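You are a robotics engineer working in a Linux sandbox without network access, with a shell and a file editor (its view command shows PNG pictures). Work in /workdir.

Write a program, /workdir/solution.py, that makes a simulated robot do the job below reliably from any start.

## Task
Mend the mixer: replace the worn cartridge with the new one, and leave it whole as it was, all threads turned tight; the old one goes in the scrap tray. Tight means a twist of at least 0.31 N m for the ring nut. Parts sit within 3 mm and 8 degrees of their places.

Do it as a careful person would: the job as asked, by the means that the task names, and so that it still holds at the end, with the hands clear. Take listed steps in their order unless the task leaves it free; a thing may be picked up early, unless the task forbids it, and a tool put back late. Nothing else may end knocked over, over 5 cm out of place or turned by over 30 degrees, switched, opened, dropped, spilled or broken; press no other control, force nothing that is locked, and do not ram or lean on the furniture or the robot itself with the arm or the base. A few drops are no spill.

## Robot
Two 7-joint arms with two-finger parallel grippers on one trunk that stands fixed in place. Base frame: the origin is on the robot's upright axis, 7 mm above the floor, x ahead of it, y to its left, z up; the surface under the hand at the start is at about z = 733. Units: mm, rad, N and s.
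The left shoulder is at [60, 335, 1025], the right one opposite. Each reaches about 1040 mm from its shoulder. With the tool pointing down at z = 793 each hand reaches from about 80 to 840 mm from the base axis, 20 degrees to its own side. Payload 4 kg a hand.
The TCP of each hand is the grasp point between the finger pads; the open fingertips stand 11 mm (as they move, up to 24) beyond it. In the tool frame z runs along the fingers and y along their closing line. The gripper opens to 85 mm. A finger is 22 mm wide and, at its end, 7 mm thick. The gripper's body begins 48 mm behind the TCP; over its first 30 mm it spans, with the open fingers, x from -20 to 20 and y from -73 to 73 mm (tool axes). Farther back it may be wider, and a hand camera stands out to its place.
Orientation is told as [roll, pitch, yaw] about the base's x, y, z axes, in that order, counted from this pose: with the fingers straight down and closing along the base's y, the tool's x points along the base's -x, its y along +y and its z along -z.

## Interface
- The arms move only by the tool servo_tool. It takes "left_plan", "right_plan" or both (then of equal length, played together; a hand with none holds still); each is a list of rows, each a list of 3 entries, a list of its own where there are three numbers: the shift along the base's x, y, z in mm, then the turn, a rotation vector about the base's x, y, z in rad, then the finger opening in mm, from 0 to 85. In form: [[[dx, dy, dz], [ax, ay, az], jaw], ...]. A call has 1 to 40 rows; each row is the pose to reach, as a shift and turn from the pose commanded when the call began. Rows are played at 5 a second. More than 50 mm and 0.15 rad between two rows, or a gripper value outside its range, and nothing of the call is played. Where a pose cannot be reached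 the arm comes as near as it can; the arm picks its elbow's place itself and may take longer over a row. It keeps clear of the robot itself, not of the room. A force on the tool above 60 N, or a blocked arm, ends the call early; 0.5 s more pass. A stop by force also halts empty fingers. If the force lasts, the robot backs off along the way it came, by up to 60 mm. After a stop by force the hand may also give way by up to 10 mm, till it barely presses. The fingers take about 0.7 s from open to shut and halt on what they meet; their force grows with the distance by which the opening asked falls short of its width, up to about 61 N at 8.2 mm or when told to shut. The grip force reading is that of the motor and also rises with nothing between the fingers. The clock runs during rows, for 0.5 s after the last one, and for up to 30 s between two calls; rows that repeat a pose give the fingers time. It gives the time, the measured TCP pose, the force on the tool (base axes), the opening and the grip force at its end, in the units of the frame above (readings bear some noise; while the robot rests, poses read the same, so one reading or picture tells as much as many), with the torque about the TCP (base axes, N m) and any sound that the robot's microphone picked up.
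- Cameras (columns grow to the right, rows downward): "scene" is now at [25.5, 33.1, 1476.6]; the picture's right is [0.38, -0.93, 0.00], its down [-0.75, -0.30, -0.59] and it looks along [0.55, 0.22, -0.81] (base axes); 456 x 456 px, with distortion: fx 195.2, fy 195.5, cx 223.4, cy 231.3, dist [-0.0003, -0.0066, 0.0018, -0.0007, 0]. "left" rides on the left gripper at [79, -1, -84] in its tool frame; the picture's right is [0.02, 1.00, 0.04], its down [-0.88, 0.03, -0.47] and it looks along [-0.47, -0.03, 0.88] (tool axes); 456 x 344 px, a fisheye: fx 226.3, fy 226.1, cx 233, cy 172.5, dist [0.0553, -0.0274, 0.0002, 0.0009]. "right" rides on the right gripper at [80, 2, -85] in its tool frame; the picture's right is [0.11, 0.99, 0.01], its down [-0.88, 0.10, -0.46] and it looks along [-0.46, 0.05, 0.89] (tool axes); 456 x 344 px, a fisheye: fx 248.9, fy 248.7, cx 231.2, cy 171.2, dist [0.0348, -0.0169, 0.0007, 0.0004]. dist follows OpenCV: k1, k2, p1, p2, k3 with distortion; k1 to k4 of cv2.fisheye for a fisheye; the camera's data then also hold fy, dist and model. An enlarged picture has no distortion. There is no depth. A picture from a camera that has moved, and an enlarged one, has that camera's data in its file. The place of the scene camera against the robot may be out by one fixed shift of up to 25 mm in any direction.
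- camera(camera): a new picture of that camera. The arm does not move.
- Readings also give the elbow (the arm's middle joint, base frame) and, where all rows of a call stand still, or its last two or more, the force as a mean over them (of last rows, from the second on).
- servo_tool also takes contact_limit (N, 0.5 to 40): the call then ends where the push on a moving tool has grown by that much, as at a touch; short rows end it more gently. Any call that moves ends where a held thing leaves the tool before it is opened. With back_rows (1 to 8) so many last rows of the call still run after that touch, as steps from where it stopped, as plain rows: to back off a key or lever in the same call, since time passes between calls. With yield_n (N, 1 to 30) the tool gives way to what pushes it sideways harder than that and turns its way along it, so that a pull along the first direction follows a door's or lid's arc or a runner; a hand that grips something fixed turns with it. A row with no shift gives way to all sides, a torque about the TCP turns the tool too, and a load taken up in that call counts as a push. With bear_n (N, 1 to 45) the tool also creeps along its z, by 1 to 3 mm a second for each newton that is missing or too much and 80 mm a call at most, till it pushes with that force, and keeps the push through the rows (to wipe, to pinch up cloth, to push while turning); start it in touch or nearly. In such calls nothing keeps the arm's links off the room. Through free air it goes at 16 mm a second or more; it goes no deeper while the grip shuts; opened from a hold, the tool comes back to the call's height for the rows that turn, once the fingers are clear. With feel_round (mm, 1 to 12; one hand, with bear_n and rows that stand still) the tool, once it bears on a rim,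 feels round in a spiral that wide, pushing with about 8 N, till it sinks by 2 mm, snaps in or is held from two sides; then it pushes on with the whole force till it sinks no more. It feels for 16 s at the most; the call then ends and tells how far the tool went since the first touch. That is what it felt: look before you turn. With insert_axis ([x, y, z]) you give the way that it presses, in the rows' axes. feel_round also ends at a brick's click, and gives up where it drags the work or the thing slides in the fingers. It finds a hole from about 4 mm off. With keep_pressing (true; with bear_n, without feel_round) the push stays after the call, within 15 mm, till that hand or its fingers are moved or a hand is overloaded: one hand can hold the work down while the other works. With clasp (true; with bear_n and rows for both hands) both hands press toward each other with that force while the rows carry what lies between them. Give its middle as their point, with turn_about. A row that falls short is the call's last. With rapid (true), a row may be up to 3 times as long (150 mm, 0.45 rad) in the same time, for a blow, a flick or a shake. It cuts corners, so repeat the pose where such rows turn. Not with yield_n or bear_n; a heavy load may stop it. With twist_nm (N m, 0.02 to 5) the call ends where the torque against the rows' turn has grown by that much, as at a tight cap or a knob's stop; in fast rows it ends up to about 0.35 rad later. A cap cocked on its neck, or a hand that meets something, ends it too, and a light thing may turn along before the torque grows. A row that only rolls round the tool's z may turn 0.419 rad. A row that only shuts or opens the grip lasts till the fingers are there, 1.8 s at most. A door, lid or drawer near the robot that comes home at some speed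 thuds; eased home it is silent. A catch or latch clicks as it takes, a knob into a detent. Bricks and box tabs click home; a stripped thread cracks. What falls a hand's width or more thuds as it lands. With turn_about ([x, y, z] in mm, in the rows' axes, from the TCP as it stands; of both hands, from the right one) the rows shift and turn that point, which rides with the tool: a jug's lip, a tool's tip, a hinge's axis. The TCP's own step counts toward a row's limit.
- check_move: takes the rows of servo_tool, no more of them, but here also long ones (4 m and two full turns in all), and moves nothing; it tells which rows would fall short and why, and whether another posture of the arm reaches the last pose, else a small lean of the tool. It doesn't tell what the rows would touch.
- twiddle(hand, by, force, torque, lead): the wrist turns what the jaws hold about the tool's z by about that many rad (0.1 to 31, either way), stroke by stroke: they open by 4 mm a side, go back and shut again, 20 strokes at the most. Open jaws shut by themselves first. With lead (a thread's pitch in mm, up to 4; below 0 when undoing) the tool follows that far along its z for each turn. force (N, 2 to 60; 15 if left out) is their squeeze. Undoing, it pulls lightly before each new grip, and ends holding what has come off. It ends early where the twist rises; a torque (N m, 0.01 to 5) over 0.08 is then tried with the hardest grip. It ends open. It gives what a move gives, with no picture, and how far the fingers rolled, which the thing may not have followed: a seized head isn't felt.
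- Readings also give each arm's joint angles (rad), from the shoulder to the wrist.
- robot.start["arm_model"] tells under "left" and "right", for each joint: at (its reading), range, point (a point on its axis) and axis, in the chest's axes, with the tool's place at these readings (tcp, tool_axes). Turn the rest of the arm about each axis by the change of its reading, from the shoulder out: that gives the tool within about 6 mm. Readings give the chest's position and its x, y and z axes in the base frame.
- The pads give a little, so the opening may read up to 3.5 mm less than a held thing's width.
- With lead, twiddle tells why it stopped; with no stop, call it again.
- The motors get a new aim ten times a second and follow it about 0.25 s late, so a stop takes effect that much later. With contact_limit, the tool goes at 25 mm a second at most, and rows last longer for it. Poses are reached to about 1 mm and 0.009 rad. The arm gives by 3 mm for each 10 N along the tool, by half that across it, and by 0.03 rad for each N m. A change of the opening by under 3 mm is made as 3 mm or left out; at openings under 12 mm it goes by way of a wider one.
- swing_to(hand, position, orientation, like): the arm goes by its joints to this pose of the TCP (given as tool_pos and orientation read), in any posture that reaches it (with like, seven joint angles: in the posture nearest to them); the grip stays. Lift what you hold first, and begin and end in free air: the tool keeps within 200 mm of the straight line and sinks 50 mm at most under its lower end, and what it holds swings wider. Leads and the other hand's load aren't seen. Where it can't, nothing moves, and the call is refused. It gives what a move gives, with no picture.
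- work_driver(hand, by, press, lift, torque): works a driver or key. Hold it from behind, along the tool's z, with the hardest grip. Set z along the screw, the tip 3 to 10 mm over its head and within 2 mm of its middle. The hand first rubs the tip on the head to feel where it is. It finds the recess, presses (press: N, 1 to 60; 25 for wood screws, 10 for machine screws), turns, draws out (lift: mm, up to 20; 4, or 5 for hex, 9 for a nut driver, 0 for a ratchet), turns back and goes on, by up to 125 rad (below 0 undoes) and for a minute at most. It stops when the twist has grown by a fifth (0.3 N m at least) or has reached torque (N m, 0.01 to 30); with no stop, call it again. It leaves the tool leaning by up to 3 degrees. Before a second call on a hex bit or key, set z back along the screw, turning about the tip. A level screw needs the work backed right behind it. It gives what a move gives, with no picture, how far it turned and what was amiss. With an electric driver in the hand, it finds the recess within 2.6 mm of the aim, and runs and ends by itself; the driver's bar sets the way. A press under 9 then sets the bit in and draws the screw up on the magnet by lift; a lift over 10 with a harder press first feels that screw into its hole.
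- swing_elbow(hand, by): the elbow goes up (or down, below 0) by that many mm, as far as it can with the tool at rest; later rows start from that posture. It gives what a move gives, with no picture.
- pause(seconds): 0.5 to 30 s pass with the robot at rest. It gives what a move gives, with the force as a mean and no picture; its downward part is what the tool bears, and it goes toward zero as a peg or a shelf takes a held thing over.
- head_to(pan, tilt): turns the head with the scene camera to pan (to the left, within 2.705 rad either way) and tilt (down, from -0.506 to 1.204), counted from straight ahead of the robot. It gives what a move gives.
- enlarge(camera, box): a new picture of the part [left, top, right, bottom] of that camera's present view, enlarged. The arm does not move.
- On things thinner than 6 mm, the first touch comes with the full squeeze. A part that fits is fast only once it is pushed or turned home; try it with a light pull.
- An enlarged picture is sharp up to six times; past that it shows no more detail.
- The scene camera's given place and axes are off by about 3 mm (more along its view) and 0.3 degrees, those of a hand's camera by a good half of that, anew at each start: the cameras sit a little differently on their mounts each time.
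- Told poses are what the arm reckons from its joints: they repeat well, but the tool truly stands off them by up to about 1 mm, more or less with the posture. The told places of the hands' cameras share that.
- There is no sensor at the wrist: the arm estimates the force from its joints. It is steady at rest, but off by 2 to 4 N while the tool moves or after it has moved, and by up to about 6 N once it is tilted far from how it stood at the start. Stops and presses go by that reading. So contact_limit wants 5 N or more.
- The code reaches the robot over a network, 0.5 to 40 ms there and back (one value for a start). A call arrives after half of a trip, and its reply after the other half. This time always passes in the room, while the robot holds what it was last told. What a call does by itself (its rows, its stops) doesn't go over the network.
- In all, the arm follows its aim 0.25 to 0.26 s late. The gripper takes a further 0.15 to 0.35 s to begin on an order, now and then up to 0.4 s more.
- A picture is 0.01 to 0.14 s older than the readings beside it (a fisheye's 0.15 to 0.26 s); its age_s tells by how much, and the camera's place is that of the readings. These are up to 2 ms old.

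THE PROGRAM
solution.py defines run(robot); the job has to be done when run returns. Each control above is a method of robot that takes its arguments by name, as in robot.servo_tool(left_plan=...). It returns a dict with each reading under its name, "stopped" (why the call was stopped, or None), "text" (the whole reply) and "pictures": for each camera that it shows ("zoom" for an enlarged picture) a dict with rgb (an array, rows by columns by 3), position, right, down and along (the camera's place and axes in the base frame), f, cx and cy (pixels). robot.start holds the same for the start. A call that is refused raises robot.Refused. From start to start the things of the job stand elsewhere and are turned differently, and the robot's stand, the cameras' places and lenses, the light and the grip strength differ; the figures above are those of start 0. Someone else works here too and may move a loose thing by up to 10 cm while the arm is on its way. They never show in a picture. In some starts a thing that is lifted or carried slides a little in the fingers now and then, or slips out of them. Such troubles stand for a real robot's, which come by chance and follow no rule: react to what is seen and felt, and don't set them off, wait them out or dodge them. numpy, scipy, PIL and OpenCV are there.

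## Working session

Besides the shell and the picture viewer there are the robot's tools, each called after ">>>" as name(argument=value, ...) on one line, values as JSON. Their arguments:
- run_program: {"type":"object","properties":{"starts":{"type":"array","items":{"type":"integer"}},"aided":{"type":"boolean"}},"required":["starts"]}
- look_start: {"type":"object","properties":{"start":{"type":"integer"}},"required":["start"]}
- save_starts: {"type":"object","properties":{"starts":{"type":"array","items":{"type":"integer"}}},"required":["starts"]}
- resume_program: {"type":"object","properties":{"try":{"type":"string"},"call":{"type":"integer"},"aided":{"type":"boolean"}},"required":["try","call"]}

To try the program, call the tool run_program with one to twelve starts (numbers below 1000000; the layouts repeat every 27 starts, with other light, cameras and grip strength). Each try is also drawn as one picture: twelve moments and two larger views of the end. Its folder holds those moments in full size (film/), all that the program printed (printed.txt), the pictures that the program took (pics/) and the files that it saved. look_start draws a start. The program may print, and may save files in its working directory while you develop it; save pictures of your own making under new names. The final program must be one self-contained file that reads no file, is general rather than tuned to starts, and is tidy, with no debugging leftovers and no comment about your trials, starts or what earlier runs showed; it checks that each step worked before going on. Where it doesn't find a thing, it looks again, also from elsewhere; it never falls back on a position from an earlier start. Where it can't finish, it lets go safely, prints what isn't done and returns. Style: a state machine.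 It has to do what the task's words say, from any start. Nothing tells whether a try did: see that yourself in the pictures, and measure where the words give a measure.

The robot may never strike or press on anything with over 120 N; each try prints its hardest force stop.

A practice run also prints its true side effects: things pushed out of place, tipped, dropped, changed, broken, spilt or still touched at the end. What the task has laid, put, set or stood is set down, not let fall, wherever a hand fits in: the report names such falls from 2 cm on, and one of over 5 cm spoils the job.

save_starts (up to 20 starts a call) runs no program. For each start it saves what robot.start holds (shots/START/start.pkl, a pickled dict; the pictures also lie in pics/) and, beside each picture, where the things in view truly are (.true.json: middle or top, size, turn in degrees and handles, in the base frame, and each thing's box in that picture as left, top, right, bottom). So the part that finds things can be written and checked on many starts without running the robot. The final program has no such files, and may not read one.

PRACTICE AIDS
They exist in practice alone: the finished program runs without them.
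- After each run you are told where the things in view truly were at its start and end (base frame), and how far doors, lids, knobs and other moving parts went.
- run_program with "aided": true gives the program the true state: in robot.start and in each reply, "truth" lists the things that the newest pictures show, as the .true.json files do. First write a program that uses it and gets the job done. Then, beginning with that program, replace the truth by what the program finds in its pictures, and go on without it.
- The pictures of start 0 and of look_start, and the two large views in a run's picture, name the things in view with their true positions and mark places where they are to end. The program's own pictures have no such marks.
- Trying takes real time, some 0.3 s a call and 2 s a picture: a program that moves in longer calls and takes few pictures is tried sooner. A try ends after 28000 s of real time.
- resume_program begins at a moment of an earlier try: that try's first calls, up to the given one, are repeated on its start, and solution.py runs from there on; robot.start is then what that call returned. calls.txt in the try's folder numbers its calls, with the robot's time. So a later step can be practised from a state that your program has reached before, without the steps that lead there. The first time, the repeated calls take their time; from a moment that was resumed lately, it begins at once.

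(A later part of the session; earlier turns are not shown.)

```bash
cd /workdir && cat dev/src/d_things.py dev/src/e_arm.py
```

```text
# ---------------------------------------------------------------- the things

# Each shape stands on z = 0 with its round piece first; keys point along x, spout and handle
# against it. The true size differs by some percent and is measured.
MIXER = [
    Lathe((0, 3.3), (28.8, 3.3), (28.8, 10.4), (25.7, 10.4), (25.7, 94.6), (25.1, 95.2),
          (20, 95.2), (20, 103.8), (19.1, 104.7), (18.2, 104.7), (17.3, 103.8), (17.3, 71.2),
          (0, 71.2)),
    box((-59, 59), (-47.4, 47.4), (0, 3.2)),
    bar((-119.7, -20), (-17.1, 17.1), (50, 71), 6)]
CARTRIDGE = [
    Lathe((0, 0), (15.4, 0), (16.7, 1.3), (16.7, 33.9), (16.1, 34.5), (11.45, 34.5),
          (11.45, 45.9), (10.45, 46.9), (8.6, 46.9), (8.6, 53.6), (7.6, 54.6), (0, 54.6)),
    box((-4.35, 4.35), (-4.35, 4.35), (54.6, 70.4)),
    box((15, 19.4), (-2.5, 2.5), (1.9, 32.6))]
NUT = [Lathe((20.3, 0), (22.85, 0), (22.85, 12.3), (22.05, 13.1), (12.3, 13.1), (12.3, 8.7),
             (20.3, 8.7))]
DOME = [Lathe((23.6, 0), (25.8, 0), (25.8, 16.05), (22.9, 20), (15.1, 20), (15.1, 16.3),
              (23.6, 15.3))]
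RING = [Lathe((9, 0), (13.9, 0), (13.9, 8.25), (9.9, 8.25), (9, 7.3))]
LEVER = [
    Lathe((23, 0), (25.7, 0), (25.7, 27.3), (22.95, 30.6), (0, 30.6), (0, 20), (23, 20)),
    bar((-86.7, -22), (-11.3, 11.3), (23.4, 29.1), 1.7),
    Spot(-13.3, 3.8, 30.6, 2.4), Spot(-13.3, -3.8, 30.6, 2.4)]


def tray_shape(length, width, height=30, wall=7):
    x, y = length / 2, width / 2
    return [box((-x, x), (-y, y), (0, 4)),
            box((-x, wall - x), (-y, y), (0, height)), box((x - wall, x), (-y, y), (0, height)),
            box((-x, x), (-y, wall - y), (0, height)), box((-x, x), (y - wall, y), (0, height))]


def is_black(red, green, blue):
    return np.maximum(red, green) < 0.42


def is_red(red, green, blue):
    return (red > 1.7 * green) & (red > 1.6 * blue) & (red > 0.3)


def is_brass(red, green, blue):
    return (green > 1.6 * blue) & (red < 1.8 * green)


def is_blue(red, green, blue):
    return (blue > 1.8 * red) & (blue > 1.3 * green) & (blue > 0.4)


def is_tan(red, green, blue):
    return (red > 1.15 * blue) & (red < 1.4 * green) & (0.25 < green) & (green < 0.85)


class Place(Enum):
    MIXER = "on the mixer"
    TABLE = "on the table"
    TRAY = "in the scrap tray"
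    HAND = "in the hand"
    UNKNOWN = "not found"


@dataclass(eq=False)
class Part:
    name: str
    shape: list
    colour: object
    seat: float                     # height of its underside on the mixer
    hold: float                     # height over its underside at which it is gripped
    width: float                    # across that place
    lift: float                     # the rise that takes it clear of the mixer
    snug: float                     # the last stretch to its seat, over which it may resist
    sag: float = 0.0                # its tilt on the mixer
    place: Place = Place.MIXER
    pose: object = None

    @property
    def keyed(self):
        return len(self.shape) > 1

    @property
    def radius(self):
        return self.shape[0].section[:, 0].max()

    @property
    def middle(self):
        return self.shape[0].section[:, 1].max() / 2


# ---------------------------------------------------------------- the hand

PAD_CORNER = 4.8


def fingertip(gap):
    """How far the fingertips stand beyond the TCP at this opening."""
    return math.sqrt(57.15**2 - (gap / 2 - 5.3)**2) - 32.2


def pad_shape(gap):
    tip, face = fingertip(gap), gap / 2 + 0.27
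    corner = [(tip - PAD_CORNER * (1 - math.sin(a)), PAD_CORNER * (1 - math.cos(a)) - 11)
              for a in np.linspace(0, math.pi / 2, 5)]
    side = [(tip - 37.5, -11), *corner]
    outline = side + [(z, -x) for z, x in reversed(side)]
    return [Prism(outline, *sorted([sign * (face + inner), sign * (face + outer)]), 1, False)
            for sign in (-1, 1) for inner, outer in ((0, 1.57), (1.57, 6.62))]


@lru_cache(maxsize=None)
def gripper_shape(gap):
    tip, face = fingertip(gap), gap / 2
    shape = [box((-20, 20), (-45, 45), (-105, -48))]
    for sign in (-1, 1):
        for half, across, along in (
                (11, (face, face + 7), (tip - 38, tip)),
                (11, (face + 7, face + 14), (tip - 43, tip - 7)),
                (20, (face, face + 31), (-60, tip - 41)),
                (20, (20, 65 + gap / 8), (-98, -55))):
            shape.append(box((-half, half), sorted(sign * np.array(across)), along))
    return shape


@lru_cache(maxsize=None)
def hand_skin(gap):
    """Points on the gripper, wrist and camera, in the tool's frame."""
    rest = [Lathe((0, -200), (46, -200), (46, -150), (40, -100), (0, -100)),
            box((-53, -30), (-15, 15), (-127, -85)), box((66, 101), (-14, 14), (-121, -80)),
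            box((35, 80), (-46, 46), (-175, -140))]
    return Body(gripper_shape(gap) + rest, np.eye(4)).skin()[::2]


class Arm:
    """One arm with its gripper and camera."""

    WRIST = 309.5                   # from the TCP back to the wrist
    REACH = 728.0                   # from the shoulder to the wrist
    SPIN = 2.45                     # of the hand, either way from where its camera faces outward
    TOUCH = 6.0

    def __init__(self, robot, side):
        self.robot, self.side = robot, side
        self.outward = 1 if side == "left" else -1
        self.shoulder = np.array([60.0, 330.0 * self.outward, 1025.0])
        self.read(robot.start)
        self.aim, self.jaw = self.pose, 85.0
        self.lens = View(robot.start["pictures"][side])
        self.mount = inv(self.pose) @ self.lens.pose
        self.correction = np.eye(4)
        self.resting = False

    def read(self, reply):
        axes = Rotation.from_euler("xyz", reply[f"{self.side}_orientation"]).as_matrix()
        self.pose = frame(axes, reply[f"{self.side}_tool_pos"]) @ turn(y=math.pi)
        self.gap = min(reply[f"{self.side}_finger_gap"], 85.0)
        self.twist = reply[f"{self.side}_torque"][2]

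    # where the hand can be

    def to_wrist(self, pose):
        return pose[:3, 3] - self.WRIST * pose[:3, 2] - self.shoulder

    def bearing(self, pose):
        x, y, _ = self.to_wrist(pose)
        return math.atan2(y, x)

    def spin(self, pose):
        return wrap(heading(pose) - self.bearing(pose) - math.pi)

    def reaches(self, pose):
        wrist = self.to_wrist(pose)
        return (norm(wrist) <= self.REACH and norm(wrist[:2]) > 280
                and abs(self.spin(pose)) <= self.SPIN)

    def drawn_in(self, pose):
        """The pose, moved level toward the shoulder as far as the arm's length demands."""
        x, y, z = self.to_wrist(pose)
        share = min(math.sqrt(max(self.REACH**2 - z**2, 0)) / math.hypot(x, y) - 1, 0)
        return shift(x * share, y * share) @ pose

    def route(self, goal, height):
        """Corners of the way up to that height, across, and down to the goal."""
        start, end = (self.drawn_in(shift(z=height - pose[2, 3]) @ pose)
                      for pose in (self.aim, goal))
        swing = self.spin(end) + self.bearing(end) - self.spin(start) - self.bearing(start)
        halfway = tool_pose((start[:3, 3] + end[:3, 3]) / 2, heading(start) + swing / 2)
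        return [start, self.drawn_in(halfway), end, goal] if abs(swing) > 2.6 else [start, end, goal]

    # moving

    def row(self, pose):
        return [(pose[:3, 3] - self.aim[:3, 3]).tolist(), turn_between(self.aim, pose).tolist(),
                float(self.jaw)]

    def servo(self, rows, goal, **options):
        """Plays the rows, which end at the goal. Returns why they stopped early, or None."""
        reply = self.robot.servo_tool(**{f"{self.side}_plan": rows}, **options)
        self.read(reply)
        self.aim = self.pose if reply["stopped"] else goal
        return reply["stopped"]

    def slide(self, goal, step, **options):
        """Goes straight to the goal at an even pace, for moves in touch with something."""
        distance, angle = apart(self.aim, goal)
        count = min(math.ceil(max(distance / step, angle / 0.1, 1)), 40)
        rows = [self.row(between(self.aim, goal, (k + 1) / count)) for k in range(count)]
        return self.servo(rows, goal, **options)

    def move(self, goal):
        """Goes straight to the goal through free air, easing in and out."""
        distance, angle = apart(self.aim, goal)
        count = min(math.ceil(max(distance / 26, math.sqrt(distance) / 2, angle / 0.095, 1)), 39)
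        shares = np.minimum(np.arange(1, count + 2) / count, 1)
        rows = [self.row(between(self.aim, goal, s * s * (3 - 2 * s))) for s in shares]
        stopped = self.servo(rows, goal)
        distance, angle = apart(self.pose, goal)
        # The commanded pose is not told; it is the mean about which the measured ones scatter.
        self.aim = between(self.aim, self.pose, 0.5 if distance < 1.5 else 1)
        if stopped or distance > 8 or angle > 0.08:
            raise Setback(stopped or "the hand fell short of its goal")

    def can_follow(self, poses):
        reply = self.robot.check_move(**{f"{self.side}_plan": [self.row(p) for p in poses]})
        return "fall short" not in reply["text"]

    def revolve(self, centre, angle, rise=0.0, step=0.14, rest=0, **options):
        """Turns the hand about the vertical through the centre."""
        count = math.ceil(abs(angle) / step)
        shares = np.minimum(np.arange(1, count + rest + 1) / count, 1).tolist()
        rows = [[[0, 0, rise * s], [0, 0, angle * s], float(self.jaw)] for s in shares]
        goal = upright(centre + rise * UP, angle) @ shift(*-centre) @ self.aim
        return self.servo(rows, goal, turn_about=(centre - self.aim[:3, 3]).tolist(), **options)

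    def set_jaw(self, opening):
        self.jaw = min(opening, 85.0)
        self.servo([self.row(self.aim)] * 2, self.aim)

    def rest(self):
        """Swings from high above the table to the arm's own side, with the elbow up."""
        bearing = 0.5 * self.outward
        position = self.shoulder + [430 * math.cos(bearing), 430 * math.sin(bearing), 75]
        spin = math.copysign(1.7, self.spin(self.pose))
        self.read(self.robot.swing_to(
            hand=self.side, position=position.tolist(),
            orientation=[0, 0, wrap(bearing + math.pi + spin)],
            like=[bearing, 0.3, 0, 1.4, 0, 1.5, -spin]))
        self.aim, self.resting = self.pose, True

    # looking

    def screens(self):
        return [Body(gripper_shape(round(self.gap)), self.pose)]

    def view(self):
        picture = self.robot.camera(camera=self.side)["pictures"][self.side]
        return View(picture, self.correction, self.screens())

    def zoom(self, point, radius):
        camera = self.pose @ self.mount @ self.correction
        half = int(np.clip(self.lens.focal[0] * radius / norm(point - camera[:3, 3]), 38, 170))
        x, y = np.clip(self.lens.project(point, camera), half, self.lens.size - half).astype(int)
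        reply = self.robot.enlarge(
            camera=self.side, box=[int(x - half), int(y - half), int(x + half), int(y + half)])
        return View(reply["pictures"]["zoom"], self.correction, self.screens())

    def calibrate(self):
        """Corrects the camera's given place by where it sees the open finger pads."""
        views = [self.zoom(apply(self.pose, (3, y, -6)), 27) for y in (-44, 44)]
        for view in views:
            view.screens = []
        camera = views[0].pose
        fit = Fit(views, [Body(pad_shape(85), self.pose)], frame(self.pose[:3, :3], camera[:3, 3]),
                  [3, 3, 3, 0.003, 0.003, 0.003], moves(around(6, 1), around(5, 1), around(7, 1)))
        if fit.support > 0.5:
            self.correction = self.correction @ inv(camera) @ inv(fit.motion) @ camera
```

```bash
cd /workdir && cat dev/src/f_bench.py dev/src/g_plan.py
```

```text
# ---------------------------------------------------------------- what is seen on the table

class Bench:
    """What is known of the table and the things on it, and how pictures add to that."""

    CELL = 5
    LOW, HIGH = np.array([200, -1100]), np.array([1200, 1100])
    GOOD_FIT = 0.4

    def __init__(self):
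        self.lever = Part("lever", LEVER, is_black, 120.3, 8, 51.4, 40, 12, sag=0.049)
        self.ring = Part("stop ring", RING, is_red, 118.3, 6, 27.8, 40, 5)
        self.dome = Part("dome cover", DOME, is_black, 95.4, 7.5, 51.6, 55, 7)
        self.nut = Part("ring nut", NUT, is_brass, 97.3, 6, 45.7, 53, 5.5)
        self.worn = Part("worn cartridge", CARTRIDGE, is_tan, 71.2, 41.5, 22.9, 46, 26)
        self.new = replace(self.worn, name="new cartridge", colour=is_blue, place=Place.UNKNOWN)
        self.parts = [self.lever, self.ring, self.dome, self.nut, self.worn, self.new]
        self.mixer = self.tray = None
        self.size, self.level = 1.0, 733.0
        xs, ys = (np.arange(low, high, self.CELL) for low, high in zip(self.LOW, self.HIGH))
        self.cells = grid(xs, ys, [0]).reshape(len(xs), len(ys), 3)
        self.bare = np.zeros(self.cells.shape[:2])          # distance to the bare table's border
        self.back = np.full(self.cells.shape[:2], np.inf)   # distance to what stands behind

    def body(self, part, pose=None):
        return Body(part.shape, part.pose if pose is None else pose, self.size)

    def centre(self, part):
        return apply(part.pose, part.middle * self.size * UP)

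    def seat(self, part):
        return self.mixer @ shift(z=part.seat * self.size)

    def seated(self, part):
        up = shift(z=part.middle)
        return self.body(part, self.seat(part) @ up @ turn(y=-part.sag) @ inv(up))

    def stack(self, but=None):
        """The mixer and the parts that are on it."""
        if self.mixer is None:
            return []
        return [Body(MIXER, self.mixer, self.size)] + [
            self.seated(p) for p in self.parts if p.place is Place.MIXER and p is not but]

    def loose(self, but=None):
        return [self.tray] * (self.tray is not None) + [
            self.body(p) for p in self.parts
            if p.place in (Place.TABLE, Place.TRAY) and p is not but]

    def held(self):
        return [self.body(p) for p in self.parts if p.place is Place.HAND]

    def at(self, chart, points):
        index = np.rint((points[..., :2] - self.LOW) / self.CELL).astype(int)
        return chart[tuple(np.clip(index, 0, np.array(chart.shape) - 1).T)]

    def room(self, points, bodies):
        """Distance from each point to these bodies and to whatever leans at the table's back."""
        height = points[:, 2] - self.level
        back = self.at(self.back, points - np.outer(height, [0.25, 0, 0]))
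        return np.min([np.maximum(back, height - 310), *(b.distance(points) for b in bodies)], 0)

    # the survey

    def chart(self, views):
        """Maps the bare table, and what stands behind it, from wide views."""
        cells = self.cells + self.level * UP
        bare = np.any([view.sample(view.bare, cells) for view in views], 0)
        known = np.any([b.distance(cells) < 20 for b in self.stack() + self.loose()], 0)
        bulk = ndimage.distance_transform_edt(~(bare | known)) * self.CELL > 30
        bulk &= np.logical_or.accumulate(bare)
        self.bare = ndimage.distance_transform_edt(bare | known) * self.CELL
        self.back = ndimage.distance_transform_edt(~bulk) * self.CELL - 30

    def find_mixer(self, views):
        """Looks for a slim dark column and fits the mixer's shape there."""
        spots = grid(np.arange(350, 950, 6), np.arange(-800, 800, 6), [self.level])
        score = np.zeros(len(spots))
        for view in views:
            dark = is_black(*view.tones) & ~view.cover()
            aside = unit(np.cross(UP, spots - view.eye))
            for height, offset in grid(np.arange(20, 150, 25), [-45, -15, 0, 15, 45]):
                hits = view.sample(dark, spots + offset * aside + height * UP)
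                score += hits * (1 if abs(offset) < 25 else -0.8)
        for _ in range(3):
            spot = spots[np.argmax(score)]
            score[norm(spots - spot) < 50] = 0
            self.mixer = shift(*spot)
            column = [body.pieces()[0] for body in self.stack()]
            fit = Fit(views, column, self.mixer, [5, 5, 8, 0, 0, 0],
                      moves(around(16, 4), around(12, 4), around(16, 4)), 8)
            self.mixer = best_turn(views, Body(MIXER, fit.motion @ self.mixer), tolerance=6)
            fit = Fit(views, self.stack(), self.mixer, [5, 5, 8, 0, 0, 0.1], catch=8)
            self.mixer = fit.motion @ self.mixer
            if fit.support > 0.25:
                self.level = self.mixer[2, 3]
                return True
        self.mixer = None
        return False

    def patches(self, view, colour, height, area):
        """Patches of a colour and at least that area, laid at this height, likeliest first."""
        alike = [self.body(p) for p in self.parts if p.colour is colour and p.place is Place.TABLE]
        hiding = self.stack() + alike + self.held()
        label, count = ndimage.label(ndimage.binary_opening(
            colour(*view.tones) & ~view.cover(hiding)))
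        ground = view.bare | view.cover(self.loose() + hiding)
        found = []
        for patch in (label == k + 1 for k in range(count)):
            points = view.on_level(np.argwhere(patch)[:, ::-1], self.level + height)
            if np.sum(view.pixels_per_mm(points)**-2) > area:
                away = ndimage.distance_transform_edt(~patch)
                found.append((ground[(away > 5) & (away < 18)].mean(), points))
        return [points for share, points in sorted(found, key=first)[::-1] if share > 0.15]

    def find_tray(self, view):
        """Takes the largest red patch for the tray. True if all of it is in view."""
        boxes = [cv2.minAreaRect(patch[:, :2].astype(np.float32))
                 for patch in self.patches(view, is_red, 25, 1500)]
        boxes = [(min(sides), centre, sides, angle) for centre, sides, angle in boxes
                 if 45 < min(sides) and max(sides) < 230]
        if not boxes:
            return False
        _, centre, sides, angle = max(boxes)
        self.tray = Body(tray_shape(*sides), upright((*centre, self.level), math.radians(angle)))
        return min(sides) > 100 and max(sides) > 132

    def find_part(self, part, arm, view):
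        """Looks closely at each patch of the part's colour."""
        for patch in self.patches(view, part.colour, min(part.middle, 17), part.radius**2)[:4]:
            if np.ptp(patch, axis=0).max() < 140:
                spot = np.median(patch, 0)
                part.pose = shift(*spot[:2], self.level)
                if self.see_part(part, arm.zoom(spot, 70), 24):
                    part.place = Place.TABLE
                    return True
        return False

    # close looks

    def see_part(self, part, view, reach=12):
        """Fits a loose part near where it is thought to be. True if it is there."""
        others = self.stack() + self.loose(but=part)
        body, pivot = self.body(part), shift(*self.centre(part))
        fit = Fit([view], body.pieces()[:1], pivot, [3, 3, 3, 0, 0, 0],
                  moves(around(reach, 1.2), around(reach, 1.2)), 2, others)
        body = body.moved(fit.motion)
        if part.keyed:
            body.pose = best_turn([view], body, others)
            fit = Fit([view], [body], fit.motion @ pivot, [1, 1, 1, 0, 0, 0.05], others=others)
            body = body.moved(fit.motion)
        if fit.support > self.GOOD_FIT:
            part.pose = body.pose
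        return fit.support > self.GOOD_FIT

    def see_held(self, part, view, tool):
        """Fits the part in the fingers, where it may have slid or tilted. True if it is there."""
        axis, closing = part.pose[:3, 2], tool[:3, 1]
        across = unit(np.cross(closing, axis))
        pivot = frame(np.column_stack([across, np.cross(axis, across), axis]),
                      apply(part.pose, part.hold * UP))
        yaws = around(0.06, 0.03) if part.keyed else [0]
        fits = []
        for search in (moves(around(3, 1), [0], around(3, 1), around(0.06, 0.06), yaws),
                       moves(around(9, 1.5), [0], around(12, 1.5), around(0.42, 0.06))):
            fits.append(Fit([view], [self.body(part)], pivot,
                            [2, 0.5, 2, 0.004, 0.05, 0.08 * part.keyed], search, 2))
            if fits[-1].support > 0.65:
                break
        fit = max(fits, key=lambda fit: fit.support)
        if fit.support > self.GOOD_FIT:
            part.pose = fit.motion @ part.pose
        return fit.support > self.GOOD_FIT

    def see_mixer(self, view, but=None, reach=3):
        """Fits the mixer, leaving out a part that may not be in its seat."""
        others = self.held() + ([self.seated(but)] if but else [])
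        top = shift(z=110 * self.size)
        pivot = self.mixer @ top
        fit = Fit([view], self.stack(but), pivot, [2, 2, 3, 0.004, 0.004, 0.02],
                  sightwise(view, pivot, reach), 2, others)
        if fit.support < 0.3:
            raise Setback("the mixer is not seen where it should be")
        seen = fit.motion @ pivot
        self.mixer = upright(seen[:3, 3], heading(seen)) @ inv(top)

    def see_mounted(self, part, view):
        """Fits the part on the mixer, at any height over its seat. True if it is there."""
        self.see_mixer(view, but=part)
        body = self.seated(part)
        fit = Fit([view], [body], body.pose @ shift(z=part.hold),
                  [0.5, 0.5, 1, 0.02, 0.02, 0.05 * part.keyed],
                  moves(around(1, 1), around(1, 1), np.arange(-2, part.lift - 8),
                        yaw=around(0.15 * part.keyed, 0.03)), others=self.stack(but=part))
        if fit.support > self.GOOD_FIT:
            part.pose = fit.motion @ body.pose
        return fit.support > self.GOOD_FIT

    def measure_mixer(self, views):
        """Finds the size at which close views from two sides put the mixer in the same place."""
        rays = []
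        for view in views:
            self.see_mixer(view, reach=15)
            self.mixer = best_turn([view], self.stack()[0], self.stack()[1:], 1.5)
            self.see_mixer(view)
            rays.append(apply(self.mixer, 135 * self.size * UP) - view.eye)
        spread = rays[0] - rays[1]
        growth = (views[1].eye - views[0].eye) @ spread / (spread @ spread)
        if abs(self.size * growth - 1) > 0.12:
            raise Setback("two views of the mixer disagree")
        self.size *= growth
        tops = [view.eye + growth * ray for view, ray in zip(views, rays)]
        self.mixer[:3, 3] = np.mean(tops, 0) - 135 * self.size * UP
        self.level = self.mixer[2, 3]


# ---------------------------------------------------------------- choosing grips, places and ways

def cheapest(options, surcharge):
    """Of (cost, *choice) options the one whose cost plus surcharge(*choice) is least.

    Returns that sum and the choice, or infinity and None.
    """
    best = math.inf, None
    for cost, *choice in sorted(options, key=first):
        if cost >= best[0]:
            break
        best = min(best, (cost + surcharge(*choice), choice), key=first)
    return best


class Planner:
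    """Picks tool poses that an arm reaches and that keep the hand clear of other things.

    A grip is the pose of the tool in the frame of the part that it holds.
    """

    PLAY = 16                       # by which the open fingers are wider than a part
    RELAY = 6.0                     # cost of putting a part down on the way and taking it anew
    TURNS = around(math.pi, math.pi / 12)[1:]

    def __init__(self, bench, arms):
        self.bench, self.arms = bench, arms

    @property
    def worker(self):
        """The arm that works at the mixer."""
        return min(self.arms, key=lambda arm: norm(arm.shoulder - self.bench.mixer[:3, 3]))

    def opening(self, part):
        return round(part.width * self.bench.size + self.PLAY)

    def strain(self, arm, tool, part):
        """How awkward it is to come down on the part with this tool pose."""
        if not (arm.reaches(tool) and arm.reaches(shift(z=part.lift) @ tool)):
            return math.inf
        bench, skin = self.bench, hand_skin(self.opening(part))
        if apply(tool, skin[skin[:, 2] < -18])[:, 2].min() < bench.level + 6:
            return math.inf
        at_mixer = norm(tool[:2, 3] - bench.mixer[:2, 3]) < 20
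        points = np.concatenate([apply(tool, skin) + rise * UP for rise in (0, 30, 60)])
        room = bench.room(points, bench.loose(but=part) + bench.stack() * (not at_mixer)).min()
        if room < 3:
            return math.inf
        return 15 / min(room, 25) - 0.6 + 2 * max(abs(arm.spin(tool)) - 2.15, 0)

    def grips(self, part, pose):
        """(cost, grip) of the ways to hold the part there; cheapest is upright, facing the key."""
        point = apply(pose, part.hold * self.bench.size * UP)
        depth = fingertip(part.width * self.bench.size) - PAD_CORNER
        for twist, lean in grid(self.TURNS, around(0.6, 0.15)):
            if part is not self.bench.lever or abs(math.sin(twist)) < 0.55:
                lifted = point + (11 - PAD_CORNER) * abs(math.sin(lean)) * UP
                tool = tool_pose(lifted, heading(pose) + math.pi + twist, lean) @ shift(z=-depth)
                yield 0.4 * abs(twist) + 8 * abs(lean), inv(pose) @ tool

    def goals(self, part, place):
        """(cost, pose) of the ways in which the part may end up in that place."""
        if place is Place.TRAY:
            middle = upright(apply(self.bench.tray.pose, 4 * UP), heading(part.pose))
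            return [(0.05 * abs(angle), middle @ turn(z=angle)) for angle in self.TURNS]
        return [(2 * abs(angle), self.bench.seat(part) @ turn(z=angle))
                for angle in ([0] if part.keyed else self.TURNS)]

    def delivery(self, arm, grip, part, place):
        """Cost and [pose of the part] of putting it in that place with this arm and grip."""
        key_hidden = part.keyed and abs(wrap(heading(grip) - math.pi)) > 0.9
        if place is Place.MIXER and (arm is not self.worker or key_hidden):
            return math.inf, None
        return cheapest(self.goals(part, place), lambda pose: self.strain(arm, pose @ grip, part))

    def handling(self, part, place):
        """The best arm and grip for the part in that place."""
        pose = min(self.goals(part, place), key=first)[1]
        options = [(cost + (arm is not self.worker), arm, grip) for cost, grip
                   in self.grips(part, pose) for arm in self.arms
                   if arm is self.worker or place is not Place.MIXER]
        _, choice = cheapest(options, lambda arm, grip: self.strain(arm, pose @ grip, part))
        if choice is None:
            raise Setback(f"no hand reaches the place of the {part.name} {place.value}")
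        return choice

    def pick(self, part, place):
        """The best arm and grip for taking the part from the table toward that place."""
        def surcharge(arm, grip):
            strain = self.strain(arm, part.pose @ grip, part)
            if strain == math.inf:
                return strain
            return strain + min(self.delivery(arm, grip, part, place)[0], self.RELAY)

        _, choice = cheapest([(cost + arm.resting, arm, grip) for cost, grip
                              in self.grips(part, part.pose) for arm in self.arms], surcharge)
        if choice is None:
            raise Setback(f"no hand gets at the {part.name}")
        return choice

    def parking(self, arm, grip, part, place):
        """A free pose on the table from which the held part can later go on to that place."""
        def surcharge(spot, angle):
            pose = upright(spot, heading(part.pose) + angle)
            if not (arm.reaches(pose @ grip) and next_arm.reaches(pose @ next_grip)):
                return math.inf
            points = apply(pose, skin)
            if bench.at(bench.bare, points).min() < 20 or bench.room(points, others).min() < 35:
                return math.inf
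            return 3 * (self.strain(arm, pose @ grip, part)
                        + self.strain(next_arm, pose @ next_grip, part))

        bench = self.bench
        next_arm, next_grip = self.handling(part, place)
        others, skin = bench.stack() + bench.loose(), bench.body(part, np.eye(4)).skin()
        spots = bench.cells[::4, ::4].reshape(-1, 3) + bench.level * UP
        spots = spots[(bench.at(bench.bare, spots) > 45) & (bench.room(spots, others) > 60)]
        costs = norm(spots[:, :2] - part.pose[:2, 3]) / 150
        for user in (arm, next_arm):
            costs += np.maximum(np.abs(norm(spots[:, :2] - user.shoulder[:2]) - 510) - 100, 0) / 40
        costs += np.maximum(130 - bench.at(bench.back, spots), 0) / 50
        _, choice = cheapest([(cost + 0.5 * abs(angle), spot, angle) for cost, spot
                              in zip(costs, spots) for angle in self.TURNS[1::2]], surcharge)
        if choice is None:
            raise Setback(f"there is no free place for the {part.name}")
        return upright(choice[0], heading(part.pose) + choice[1])

    def stroke(self, arm, part, direction, limit):
        """How far the hand can turn that way about the mixer's axis."""
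        centre, angle = self.bench.mixer[:3, 3], 0.0
        while abs(angle) < limit:
            tool = upright(centre, angle + 0.2 * direction) @ shift(*-centre) @ arm.aim
            if self.strain(arm, tool, part) > 1.5 or arm.spin(tool) * direction > 1.9:
                break
            angle += 0.2 * direction
        return angle

    def route(self, arm, goal):
        """The lowest way to the goal on which the hand and its load pass over everything."""
        load = [apply(inv(arm.pose), body.skin()[::3]) for body in self.bench.held()]
        skin = np.concatenate([hand_skin(round(max(arm.gap, arm.jaw))), *load])
        others = self.bench.stack() + self.bench.loose()
        for height in max(arm.aim[2, 3], goal[2, 3]) + np.arange(0, 400, 12):
            corners = arm.route(goal, height)
            poses = [between(a, b, share) for a, b in zip(corners, corners[1:-1])
                     for share in np.linspace(0, 1, 2 + int(np.dot(apart(a, b), [0.06, 6])))]
            points = np.concatenate([apply(pose, skin) for pose in poses])
            if self.bench.room(points, others).min() > 18:
                return corners
        raise Setback("there is no clear way")
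```

```bash
cd /workdir && cat dev/src/h_job.py dev/debug.py
```

```text
# ---------------------------------------------------------------- the job

class State(Enum):
    PREPARE = auto()
    SURVEY = auto()
    MEASURE = auto()
    CHOOSE = auto()
    TAKE_OFF = auto()
    UNSCREW = auto()
    PICK_UP = auto()
    LIFT = auto()
    PARK = auto()
    SCRAP = auto()
    FIT = auto()
    SCREW = auto()
    LET_GO = auto()
    RECOVER = auto()
    FIND = auto()
    GIVE_UP = auto()
    WITHDRAW = auto()
    END = auto()


class Repair:
    """The state machine. Each state is the method of its name and returns the next state."""

    SETBACKS = 8                    # borne in one errand
    TIGHT = 0.55                    # twist aimed at for the ring nut; 0.31 is asked

    def __init__(self, robot):
        self.robot = robot
        self.arms = [Arm(robot, side) for side in ("left", "right")]
        self.bench = bench = Bench()
        self.planner = Planner(bench, self.arms)
        covers = [bench.lever, bench.ring, bench.dome, bench.nut]
        self.errands = [*((part, Place.TABLE) for part in covers), (bench.worn, Place.TRAY),
                        *((part, Place.MIXER) for part in [bench.new, *reversed(covers)])]
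        self.grip = None
        self.surveyed = False
        self.setbacks = 0

    def run(self):
        state = State.PREPARE
        while state is not State.END:
            try:
                state = getattr(self, state.name.lower())()
            except (Setback, self.robot.Refused) as trouble:
                print(f"Setback in {state.name}: {trouble}")
                state = self.after_setback(state)
        for part, place in self.errands:
            print(f"Not done: putting the {part.name} {place.value} (now {part.place.value}).")
        if not self.errands:
            print("The mixer is mended and the worn cartridge is in the scrap tray.")

    def after_setback(self, state):
        self.setbacks += 1
        if state in (State.GIVE_UP, State.WITHDRAW):
            return State.WITHDRAW if state is State.GIVE_UP else State.END
        if self.setbacks > self.SETBACKS:
            return State.GIVE_UP
        return State.RECOVER if self.surveyed else State.SURVEY

    @property
    def part(self):
        return self.errands[0][0]

    @property
    def home(self):
        """Where the present part is to be at the end."""
        return Place.TRAY if self.part is self.bench.worn else Place.MIXER

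    def errand_done(self):
        part, place = self.errands.pop(0)
        print(f"The {part.name} is {place.value}.")
        self.setbacks = 0
        return State.CHOOSE

    # states

    def prepare(self):
        for arm in self.arms:
            if arm.gap < 84:
                arm.set_jaw(85)
            arm.calibrate()
        for arm in self.arms:
            arm.move(tool_pose((470, arm.pose[1, 3], 1100), heading(arm.pose), 0.4))
        return State.SURVEY

    def survey(self):
        bench, views, tray_seen = self.bench, [], False
        for _, view in self.lookouts():
            views.append(view)
            if len(views) > 1 and bench.find_mixer(views):
                break
        else:
            raise Setback("the mixer is not found")
        for arm, view in self.lookouts():
            views.append(view)
            tray_seen = tray_seen or bench.find_tray(view)
            if bench.new.place is Place.UNKNOWN:
                bench.find_part(bench.new, arm, view)
            if tray_seen and bench.new.place is Place.TABLE:
                bench.chart(views)
                return State.MEASURE
        raise Setback(f"the {'new cartridge' if tray_seen else 'scrap tray'} is not found")

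    def measure(self):
        bench, views = self.bench, []
        arm, grip = self.planner.handling(bench.lever, Place.MIXER)
        self.travel(arm, arm.drawn_in(shift(z=55) @ bench.seat(bench.lever) @ grip))
        views.append(arm.zoom(apply(bench.mixer, 100 * UP), 90))
        angle = max((self.planner.stroke(arm, bench.lever, way, 2.7) for way in (1, -1)), key=abs)
        start = arm.aim
        arm.move(bench.mixer @ turn(z=angle) @ inv(bench.mixer) @ start)
        views.insert(0, arm.zoom(apply(bench.mixer, 100 * UP), 90))
        arm.move(start)
        bench.measure_mixer(views)
        self.surveyed = True
        return State.CHOOSE

    def choose(self):
        if not self.errands:
            return State.WITHDRAW
        if self.part.place is Place.MIXER:
            return State.TAKE_OFF
        if self.part.place is Place.UNKNOWN:
            return State.FIND
        if self.part.place is self.errands[0][1]:
            return self.errand_done()
        if self.part.place is Place.TABLE:
            return State.PICK_UP
        if self.errands[0][1] is Place.TABLE or self.destination() is None:
            return State.PARK
        return State.SCRAP if self.home is Place.TRAY else State.FIT

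    def take_off(self):
        bench, part = self.bench, self.part
        arm, grip = self.planner.handling(part, Place.MIXER)
        self.travel(arm, shift(z=part.lift) @ bench.seat(part) @ grip, self.planner.opening(part))
        if not bench.see_mounted(part, self.mixer_view()):
            raise Setback(f"the {part.name} is not seen on the mixer")
        self.grasp(upright(part.pose[:3, 3], heading(part.pose)) @ grip)
        return State.UNSCREW if part is bench.nut else State.LIFT

    def unscrew(self):
        """Turns the nut back under a light pull until it follows that pull."""
        arm, height, turned = self.arm, self.arm.aim[2, 3], 0.0
        while turned < 8 * math.tau:
            angle = self.planner.stroke(arm, self.part, 1, 2.7)
            before = arm.pose[2, 3]
            if angle and arm.revolve(self.bench.mixer[:3, 3], angle, rise=4.5):
                raise Setback("the ring nut does not turn")
            if arm.pose[2, 3] - before > 2.5:
                arm.slide(shift(z=8) @ arm.aim, 3, contact_limit=Arm.TOUCH)
                if arm.pose[2, 3] - before > 9:
                    return State.LIFT
            turned += angle
            self.regrip(-1, height + min(turned / math.tau, 3.5))
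        raise Setback("the ring nut does not come off")

    def pick_up(self):
        """Hovers and looks until the part is seen right under the hand, then takes it."""
        bench, part, seen = self.bench, self.part, False
        for _ in range(6):
            arm, grip = self.planner.pick(part, self.home)
            hover = shift(z=part.lift) @ part.pose @ grip
            distance, angle = apart(arm.aim, hover)
            if seen and distance < 8 and angle < 0.35:
                self.grasp(part.pose @ grip)
                return State.LIFT
            self.travel(arm, hover, self.planner.opening(part))
            seen = bench.see_part(part, self.part_view())
            if not seen:
                raise Setback(f"the {part.name} is not where it was")
        raise Setback(f"the {part.name} is not seen the same way twice")

    def lift(self):
        arm, part = self.arm, self.part
        part.place = Place.HAND
        stopped = arm.slide(shift(z=part.lift) @ arm.aim, 6)
        self.feel_load()
        if stopped:
            raise Setback(stopped)
        self.see_load(self.part_view())
        return State.CHOOSE

    def park(self):
        self.set_down(self.planner.parking(self.arm, self.grip, self.part, self.home))
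        return State.CHOOSE

    def scrap(self):
        bench, arm = self.bench, self.arm
        for _ in range(4):
            goal = self.destination()
            if goal is None:
                return State.PARK
            tool = goal @ self.grip
            self.travel(arm, arm.drawn_in(shift(*(110 * UP - 45 * tool[:3, 0])) @ tool))
            if bench.find_tray(arm.view()) and apart(goal, bench.tray.pose)[0] < 30:
                break
        else:
            raise Setback("the scrap tray is not where it was")
        self.set_down(self.destination())
        return State.CHOOSE

    def fit(self):
        bench, arm, part = self.bench, self.arm, self.part
        for _ in range(4):
            hover = shift(z=part.lift) @ self.destination() @ self.grip
            self.travel(arm, hover)
            view = self.mixer_view()
            self.see_load(view)
            bench.see_mixer(view)
            if self.destination() is None:
                return State.PARK
            goal = self.destination() @ self.grip
            if apart(shift(z=part.lift) @ goal, hover)[0] < 3:
                break
        arm.move(shift(z=part.lift - 5) @ goal)
        short = self.press(goal, Arm.TOUCH)
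        if short > part.snug:
            arm.slide(arm.aim, 1, bear_n=10, feel_round=3)
            arm.aim = arm.pose
            goal[:2, 3] = arm.pose[:2, 3]
            short = self.press(goal, Arm.TOUCH)
        if short > part.snug:
            raise Setback(f"the {part.name} catches {short:.0f} mm over its seat")
        if part is bench.nut:
            return State.SCREW
        for force in (15, 28, 40):
            if self.press(goal, force) < 0.8:
                break
        return State.LET_GO

    def screw(self):
        """Runs the nut down under a light push, then tightens it in small steps."""
        arm, centre = self.arm, self.bench.mixer[:3, 3]
        home = (self.bench.seat(self.part) @ self.grip)[2, 3]
        height, turned = arm.pose[2, 3], 0.0
        self.part.place = Place.MIXER
        arm.slide(shift(z=-2) @ arm.aim, 2)
        while turned < 7 * math.tau:
            angle = self.planner.stroke(arm, self.part, -1, 2.7)
            if angle and arm.revolve(centre, angle, rise=-2, twist_nm=0.35):
                for _ in range(12):
                    arm.revolve(centre, -0.04, rest=2)
                    if arm.twist > self.TIGHT:
                        break
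                if arm.twist > 0.4:
                    return State.LET_GO
            turned -= angle
            self.regrip(1, max(height - turned / math.tau, home))
        raise Setback("the ring nut does not come tight")

    def let_go(self):
        bench, part = self.bench, self.part
        self.release(Place.MIXER)
        if not bench.see_mounted(part, self.mixer_view()):
            raise Setback(f"the {part.name} is not seen on the mixer")
        distance, angle = apart(part.pose, bench.seated(part).pose)
        if distance > 1.8 or angle > 0.1:
            raise Setback(f"the {part.name} is {distance:.1f} mm and {angle:.2f} rad off its seat")
        return self.errand_done()

    def recover(self):
        arm, part = self.arm, self.part
        if part.place is Place.HAND and self.holding():
            arm.slide(arm.drawn_in(shift(z=part.lift) @ arm.aim), 6)
            self.feel_load()
            return State.CHOOSE if self.setbacks % 3 else State.PARK
        self.release(Place.UNKNOWN)
        return State.FIND

    def find(self):
        bench, part = self.bench, self.part
        last = bench.mixer if part.pose is None else part.pose
        if norm(last[:2, 3] - bench.mixer[:2, 3]) < 50:
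            arm, grip = self.planner.handling(part, Place.MIXER)
            self.travel(arm, shift(z=part.lift) @ bench.seat(part) @ grip)
            if bench.see_mounted(part, self.mixer_view()):
                part.place = Place.MIXER
                return State.CHOOSE
        for arm, view in self.lookouts(last[:2, 3]):
            if bench.find_part(part, arm, view):
                return State.CHOOSE
        raise Setback(f"the {part.name} is not found")

    def give_up(self):
        if self.part.place is Place.HAND and self.holding():
            self.arm.slide(self.arm.drawn_in(shift(z=self.part.lift) @ self.arm.aim), 6)
            self.park()
        elif self.arm.jaw == 0:
            self.release(self.part.place)
        return State.WITHDRAW

    def withdraw(self):
        self.retire(self.arm)
        return State.END

    # what the states share

    def retire(self, arm):
        if not arm.resting:
            arm.move(arm.drawn_in(shift(z=30) @ arm.aim))
            arm.move(arm.drawn_in(shift(z=self.bench.level + 375 - arm.aim[2, 3]) @ arm.aim))
            arm.rest()

    def travel(self, arm, goal, opening=None):
        """Takes this arm to the goal, with the other one out of its way."""
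        if not any(each.resting for each in self.arms):
            self.retire(arm)
        self.retire(next(other for other in self.arms if other is not arm))
        self.arm, arm.resting = arm, False
        arm.jaw = arm.jaw if opening is None else opening
        distance, angle = apart(arm.aim, goal)
        corners = [goal] if distance < 15 and angle < 0.3 else self.planner.route(arm, goal)
        if len(corners) > 1 and not arm.can_follow(corners):
            raise Setback("the arm cannot follow the way")
        for corner in corners:
            if np.dot(apart(arm.aim, corner), [1, 100]) > 0.5:
                arm.move(corner)
                self.feel_load()

    def lookouts(self, near=None):
        """Wide views, and the arm of each: from where the hands are or near, then from all over."""
        spots = list(grid([500, 700], [0, 280, -280, 560, -560]))
        if near is None:
            yield from ((arm, arm.view()) for arm in reversed(self.arms))
        else:
            spots = [near, *sorted(spots, key=lambda spot: norm(spot - near))]
        for x, y in spots:
            arm = self.arm if y * self.arm.outward > -100 else self.arms[int(y < 0)]
            tool = tool_pose((x, y, self.bench.level + 340))
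            self.travel(arm, arm.drawn_in(tool_pose(tool[:3, 3], arm.bearing(tool) + 1.5)), 85)
            yield arm, arm.view()

    def mixer_view(self):
        part = self.part
        height = max(part.seat + part.hold, 105) + 18 * (part.place is Place.HAND)
        return self.arm.zoom(apply(self.bench.mixer, height * self.bench.size * UP), 58)

    def part_view(self):
        radius = 80 if self.part is self.bench.lever else 50
        return self.arm.zoom(self.bench.centre(self.part), radius)

    def destination(self):
        """The pose in which the held part can be brought home as it is gripped, or None."""
        _, choice = self.planner.delivery(self.arm, self.grip, self.part, self.home)
        return choice and choice[0]

    def holding(self):
        return self.arm.jaw == 0 and self.arm.gap > 0.3 * self.part.width

    def feel_load(self):
        """Keeps the pose of a held part up to date, and checks that it is still held."""
        if self.errands and self.part.place is Place.HAND:
            self.part.pose = self.arm.pose @ inv(self.grip)
            if not self.holding():
                raise Setback(f"the {self.part.name} slipped out of the fingers")

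    def see_load(self, view):
        if not self.bench.see_held(self.part, view, self.arm.pose):
            raise Setback(f"the {self.part.name} is not seen in the fingers")
        self.grip = inv(self.part.pose) @ self.arm.pose

    def grasp(self, tool):
        arm, part = self.arm, self.part
        arm.move(shift(z=part.lift - 8) @ tool)
        if arm.slide(tool, 5, contact_limit=10) and apart(arm.pose, tool)[0] > 3:
            raise Setback(f"the fingers meet something over the {part.name}")
        arm.set_jaw(0)
        if abs(arm.gap + 0.5 - part.width * self.bench.size) > 2.5:
            raise Setback(f"the fingers miss the {part.name}")
        self.grip = inv(part.pose) @ tool

    def regrip(self, direction, height):
        """Lets the nut go, turns the hand back that way and grips again at this height."""
        arm, width = self.arm, self.part.width * self.bench.size
        arm.slide(shift(z=height - arm.aim[2, 3]) @ arm.aim, 5)
        arm.set_jaw(width + 12)
        angle = self.planner.stroke(arm, self.part, direction, 2.7)
        arm.revolve(self.bench.mixer[:3, 3], angle, step=0.3, rapid=True)
        arm.set_jaw(0)
        if abs(arm.gap - width) > 3:
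            raise Setback("the fingers miss the ring nut")

    def press(self, goal, force):
        """Pushes down toward the goal up to that force. Returns how far over it the hand stays."""
        self.arm.slide(shift(z=-2 - 0.7 * force) @ goal, 4, contact_limit=force)
        short = self.arm.pose[2, 3] - goal[2, 3]
        if self.arm.pose[2, 3] - self.arm.aim[2, 3] > 1:
            self.arm.slide(shift(z=short) @ goal, 5)
        self.feel_load()
        return short

    def release(self, place):
        self.arm.set_jaw(max(self.planner.opening(self.part), self.arm.gap + 8 * self.holding()))
        self.part.place = place
        self.arm.move(self.arm.drawn_in(shift(z=self.part.lift) @ self.arm.aim))

    def set_down(self, pose):
        bench, arm, part = self.bench, self.arm, self.part
        self.travel(arm, shift(z=25) @ pose @ self.grip)
        self.see_load(self.part_view())
        goal = pose @ self.grip
        arm.move(shift(z=10) @ goal)
        if self.press(goal, Arm.TOUCH) > 7 and self.press(goal, Arm.TOUCH) > 7:
            raise Setback(f"something is in the way of the {part.name}")
        self.release(Place.TABLE)
        if not bench.see_part(part, self.part_view()):
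            raise Setback(f"the {part.name} is not seen where it was set down")
        if part is bench.worn and apart(part.pose, bench.tray.pose)[0] < 35:
            part.place = Place.TRAY


def run(robot):
    Repair(robot).run()


# ======== development only ========
import builtins, pickle, time, traceback, sys
np.set_printoptions(precision=2, suppress=True, linewidth=200)
def log(*a):
    with open('log.txt', 'a') as f: builtins.print(*a, file=f)
def print(*a):
    log('PRINT', *a)
    if not str(a[0]).startswith('The ') or 'mended' in str(a[0]): builtins.print(str(a[0])[:110])
SEEN = {}
class Spy:
    def __init__(s, robot): s._r = robot; s.start = robot.start; s.Refused = robot.Refused; s.n = 0; s.t = 0
    def __getattr__(s, name):
        def call(**kw):
            s.n += 1
            r = getattr(s._r, name)(**kw)
            side = kw.get('hand') or ('left' if 'left_plan' in kw else 'right')
            if name in ('servo_tool', 'swing_to', 'twiddle', 'pause'):
                s.t = r['time_s']
                plan = kw.get(side + '_plan')
                opts = {k: v for k, v in kw.items() if k in ('contact_limit', 'twist_nm', 'bear_n', 'feel_round')}
                extra = {k: str(v)[:90] for k, v in r.items() if not k.startswith(('left_', 'right_', 'chest', 'head', 'stopped')) and 'joints allow' not in k and k not in ('text', 'pictures', 'truth', 'time_s')}
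                f = lambda v, n=1: ' '.join(f'{x:.{n}f}' for x in v)
                log(f' #{s.n} {name[:5]} {side[0]} t{s.t}', f'{len(plan)}x[{f(plan[-1][0])}|{f(plan[-1][1], 2)}|{plan[-1][2]:.0f}]' if plan else '', opts or '', '->', f(r[side + '_tool_pos']), '|', f(r[side + '_orientation'], 3), 'F', f(r[side + '_wrist_force']), 'Tz', r[side + '_torque'][2], 'gap', r[side + '_finger_gap'], 'q', f(r[side + '_joint angles']), ('STOP ' + r['stopped'][:60]) if r['stopped'] else '', extra or '')
            elif name == 'check_move':
                if 'short' in r['text']: log(f' #{s.n} check', r['text'])
            else: log(f' #{s.n}', name)
            for x in r.get('truth') or []:
                if 'centre' in x:
                    key = (x['centre'], x['yaw'], x['tilt'], x['foot_top_z'])
                    if SEEN.get(x['name']) != key: SEEN[x['name']] = key; log('      T', x['name'], *key)
            return r
        return call
VIEWS = []
_view = View.__init__
def _vinit(s, picture, *a, **k):
    _view(s, picture, *a, **k); s.n = SPY.n
View.__init__ = _vinit
_fit = Fit.__init__
def _finit(s, views, bodies, pivot, spread, search=None, catch=1.5, others=()):
    t = time.process_time(); _fit(s, views, bodies, pivot, spread, search, catch, others)
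    who = sys._getframe(1).f_code.co_name; d = inv(pivot) @ s.motion @ pivot
    log(f'    fit {who} sup {s.support:.2f} d', d[:3, 3], 'deg', np.degrees(turn_between(np.eye(4), d)), 'at', (s.motion @ bodies[0].pose)[:3, 3], f'yaw {math.degrees(heading(s.motion @ bodies[0].pose)):.1f} cpu {time.process_time() - t:.1f}')
    v = views[-1]
    if not hasattr(v, 'im'): v.im = (255 * (v.rgb[..., ::-1] / 255) ** 0.7).astype(np.uint8).copy()
    for _, P, n, sc in Outline([v], [b.moved(s.motion) for b in bodies], np.eye(4), others).samples:
        uv = v.project(P); way, w = v.match(uv, n)
        for p, d in zip(uv, norm(way)):
            cv2.circle(v.im, tuple(np.rint(p * 8).astype(int).tolist()), 8, (0, 255, 0) if d < max(1.5, 0.35 * sc) else (0, 0, 255), -1, cv2.LINE_AA, 3)
    v.k = getattr(v, 'k', 0) + 1
    cv2.putText(v.im, f'{v.n} {who} {s.support:.2f}', (3, 14 + 14 * v.k), 0, 0.45, (255, 0, 255), 1)
    cv2.imwrite(f'fit_{v.n:03d}.jpg', v.im)
Fit.__init__ = _finit
def _wrap(name):
    f = getattr(Repair, name)
    def g(s):
        log(f'== {name} {s.part.name if s.errands else ""} call {SPY.n} t {SPY.t} cpu {time.process_time():.0f} size {s.bench.size:.4f} level {s.bench.level:.1f}')
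        return f(s)
    setattr(Repair, name, g)
for _s in State:
    if _s is not State.END: _wrap(_s.name.lower())
def run(robot):
    global SPY
    SPY = Spy(robot); t = time.time()
    try: Repair(SPY).run()
    except Exception: log(traceback.format_exc()); builtins.print(traceback.format_exc()[-500:])
    log('real', time.time() - t, 'cpu', time.process_time())
```

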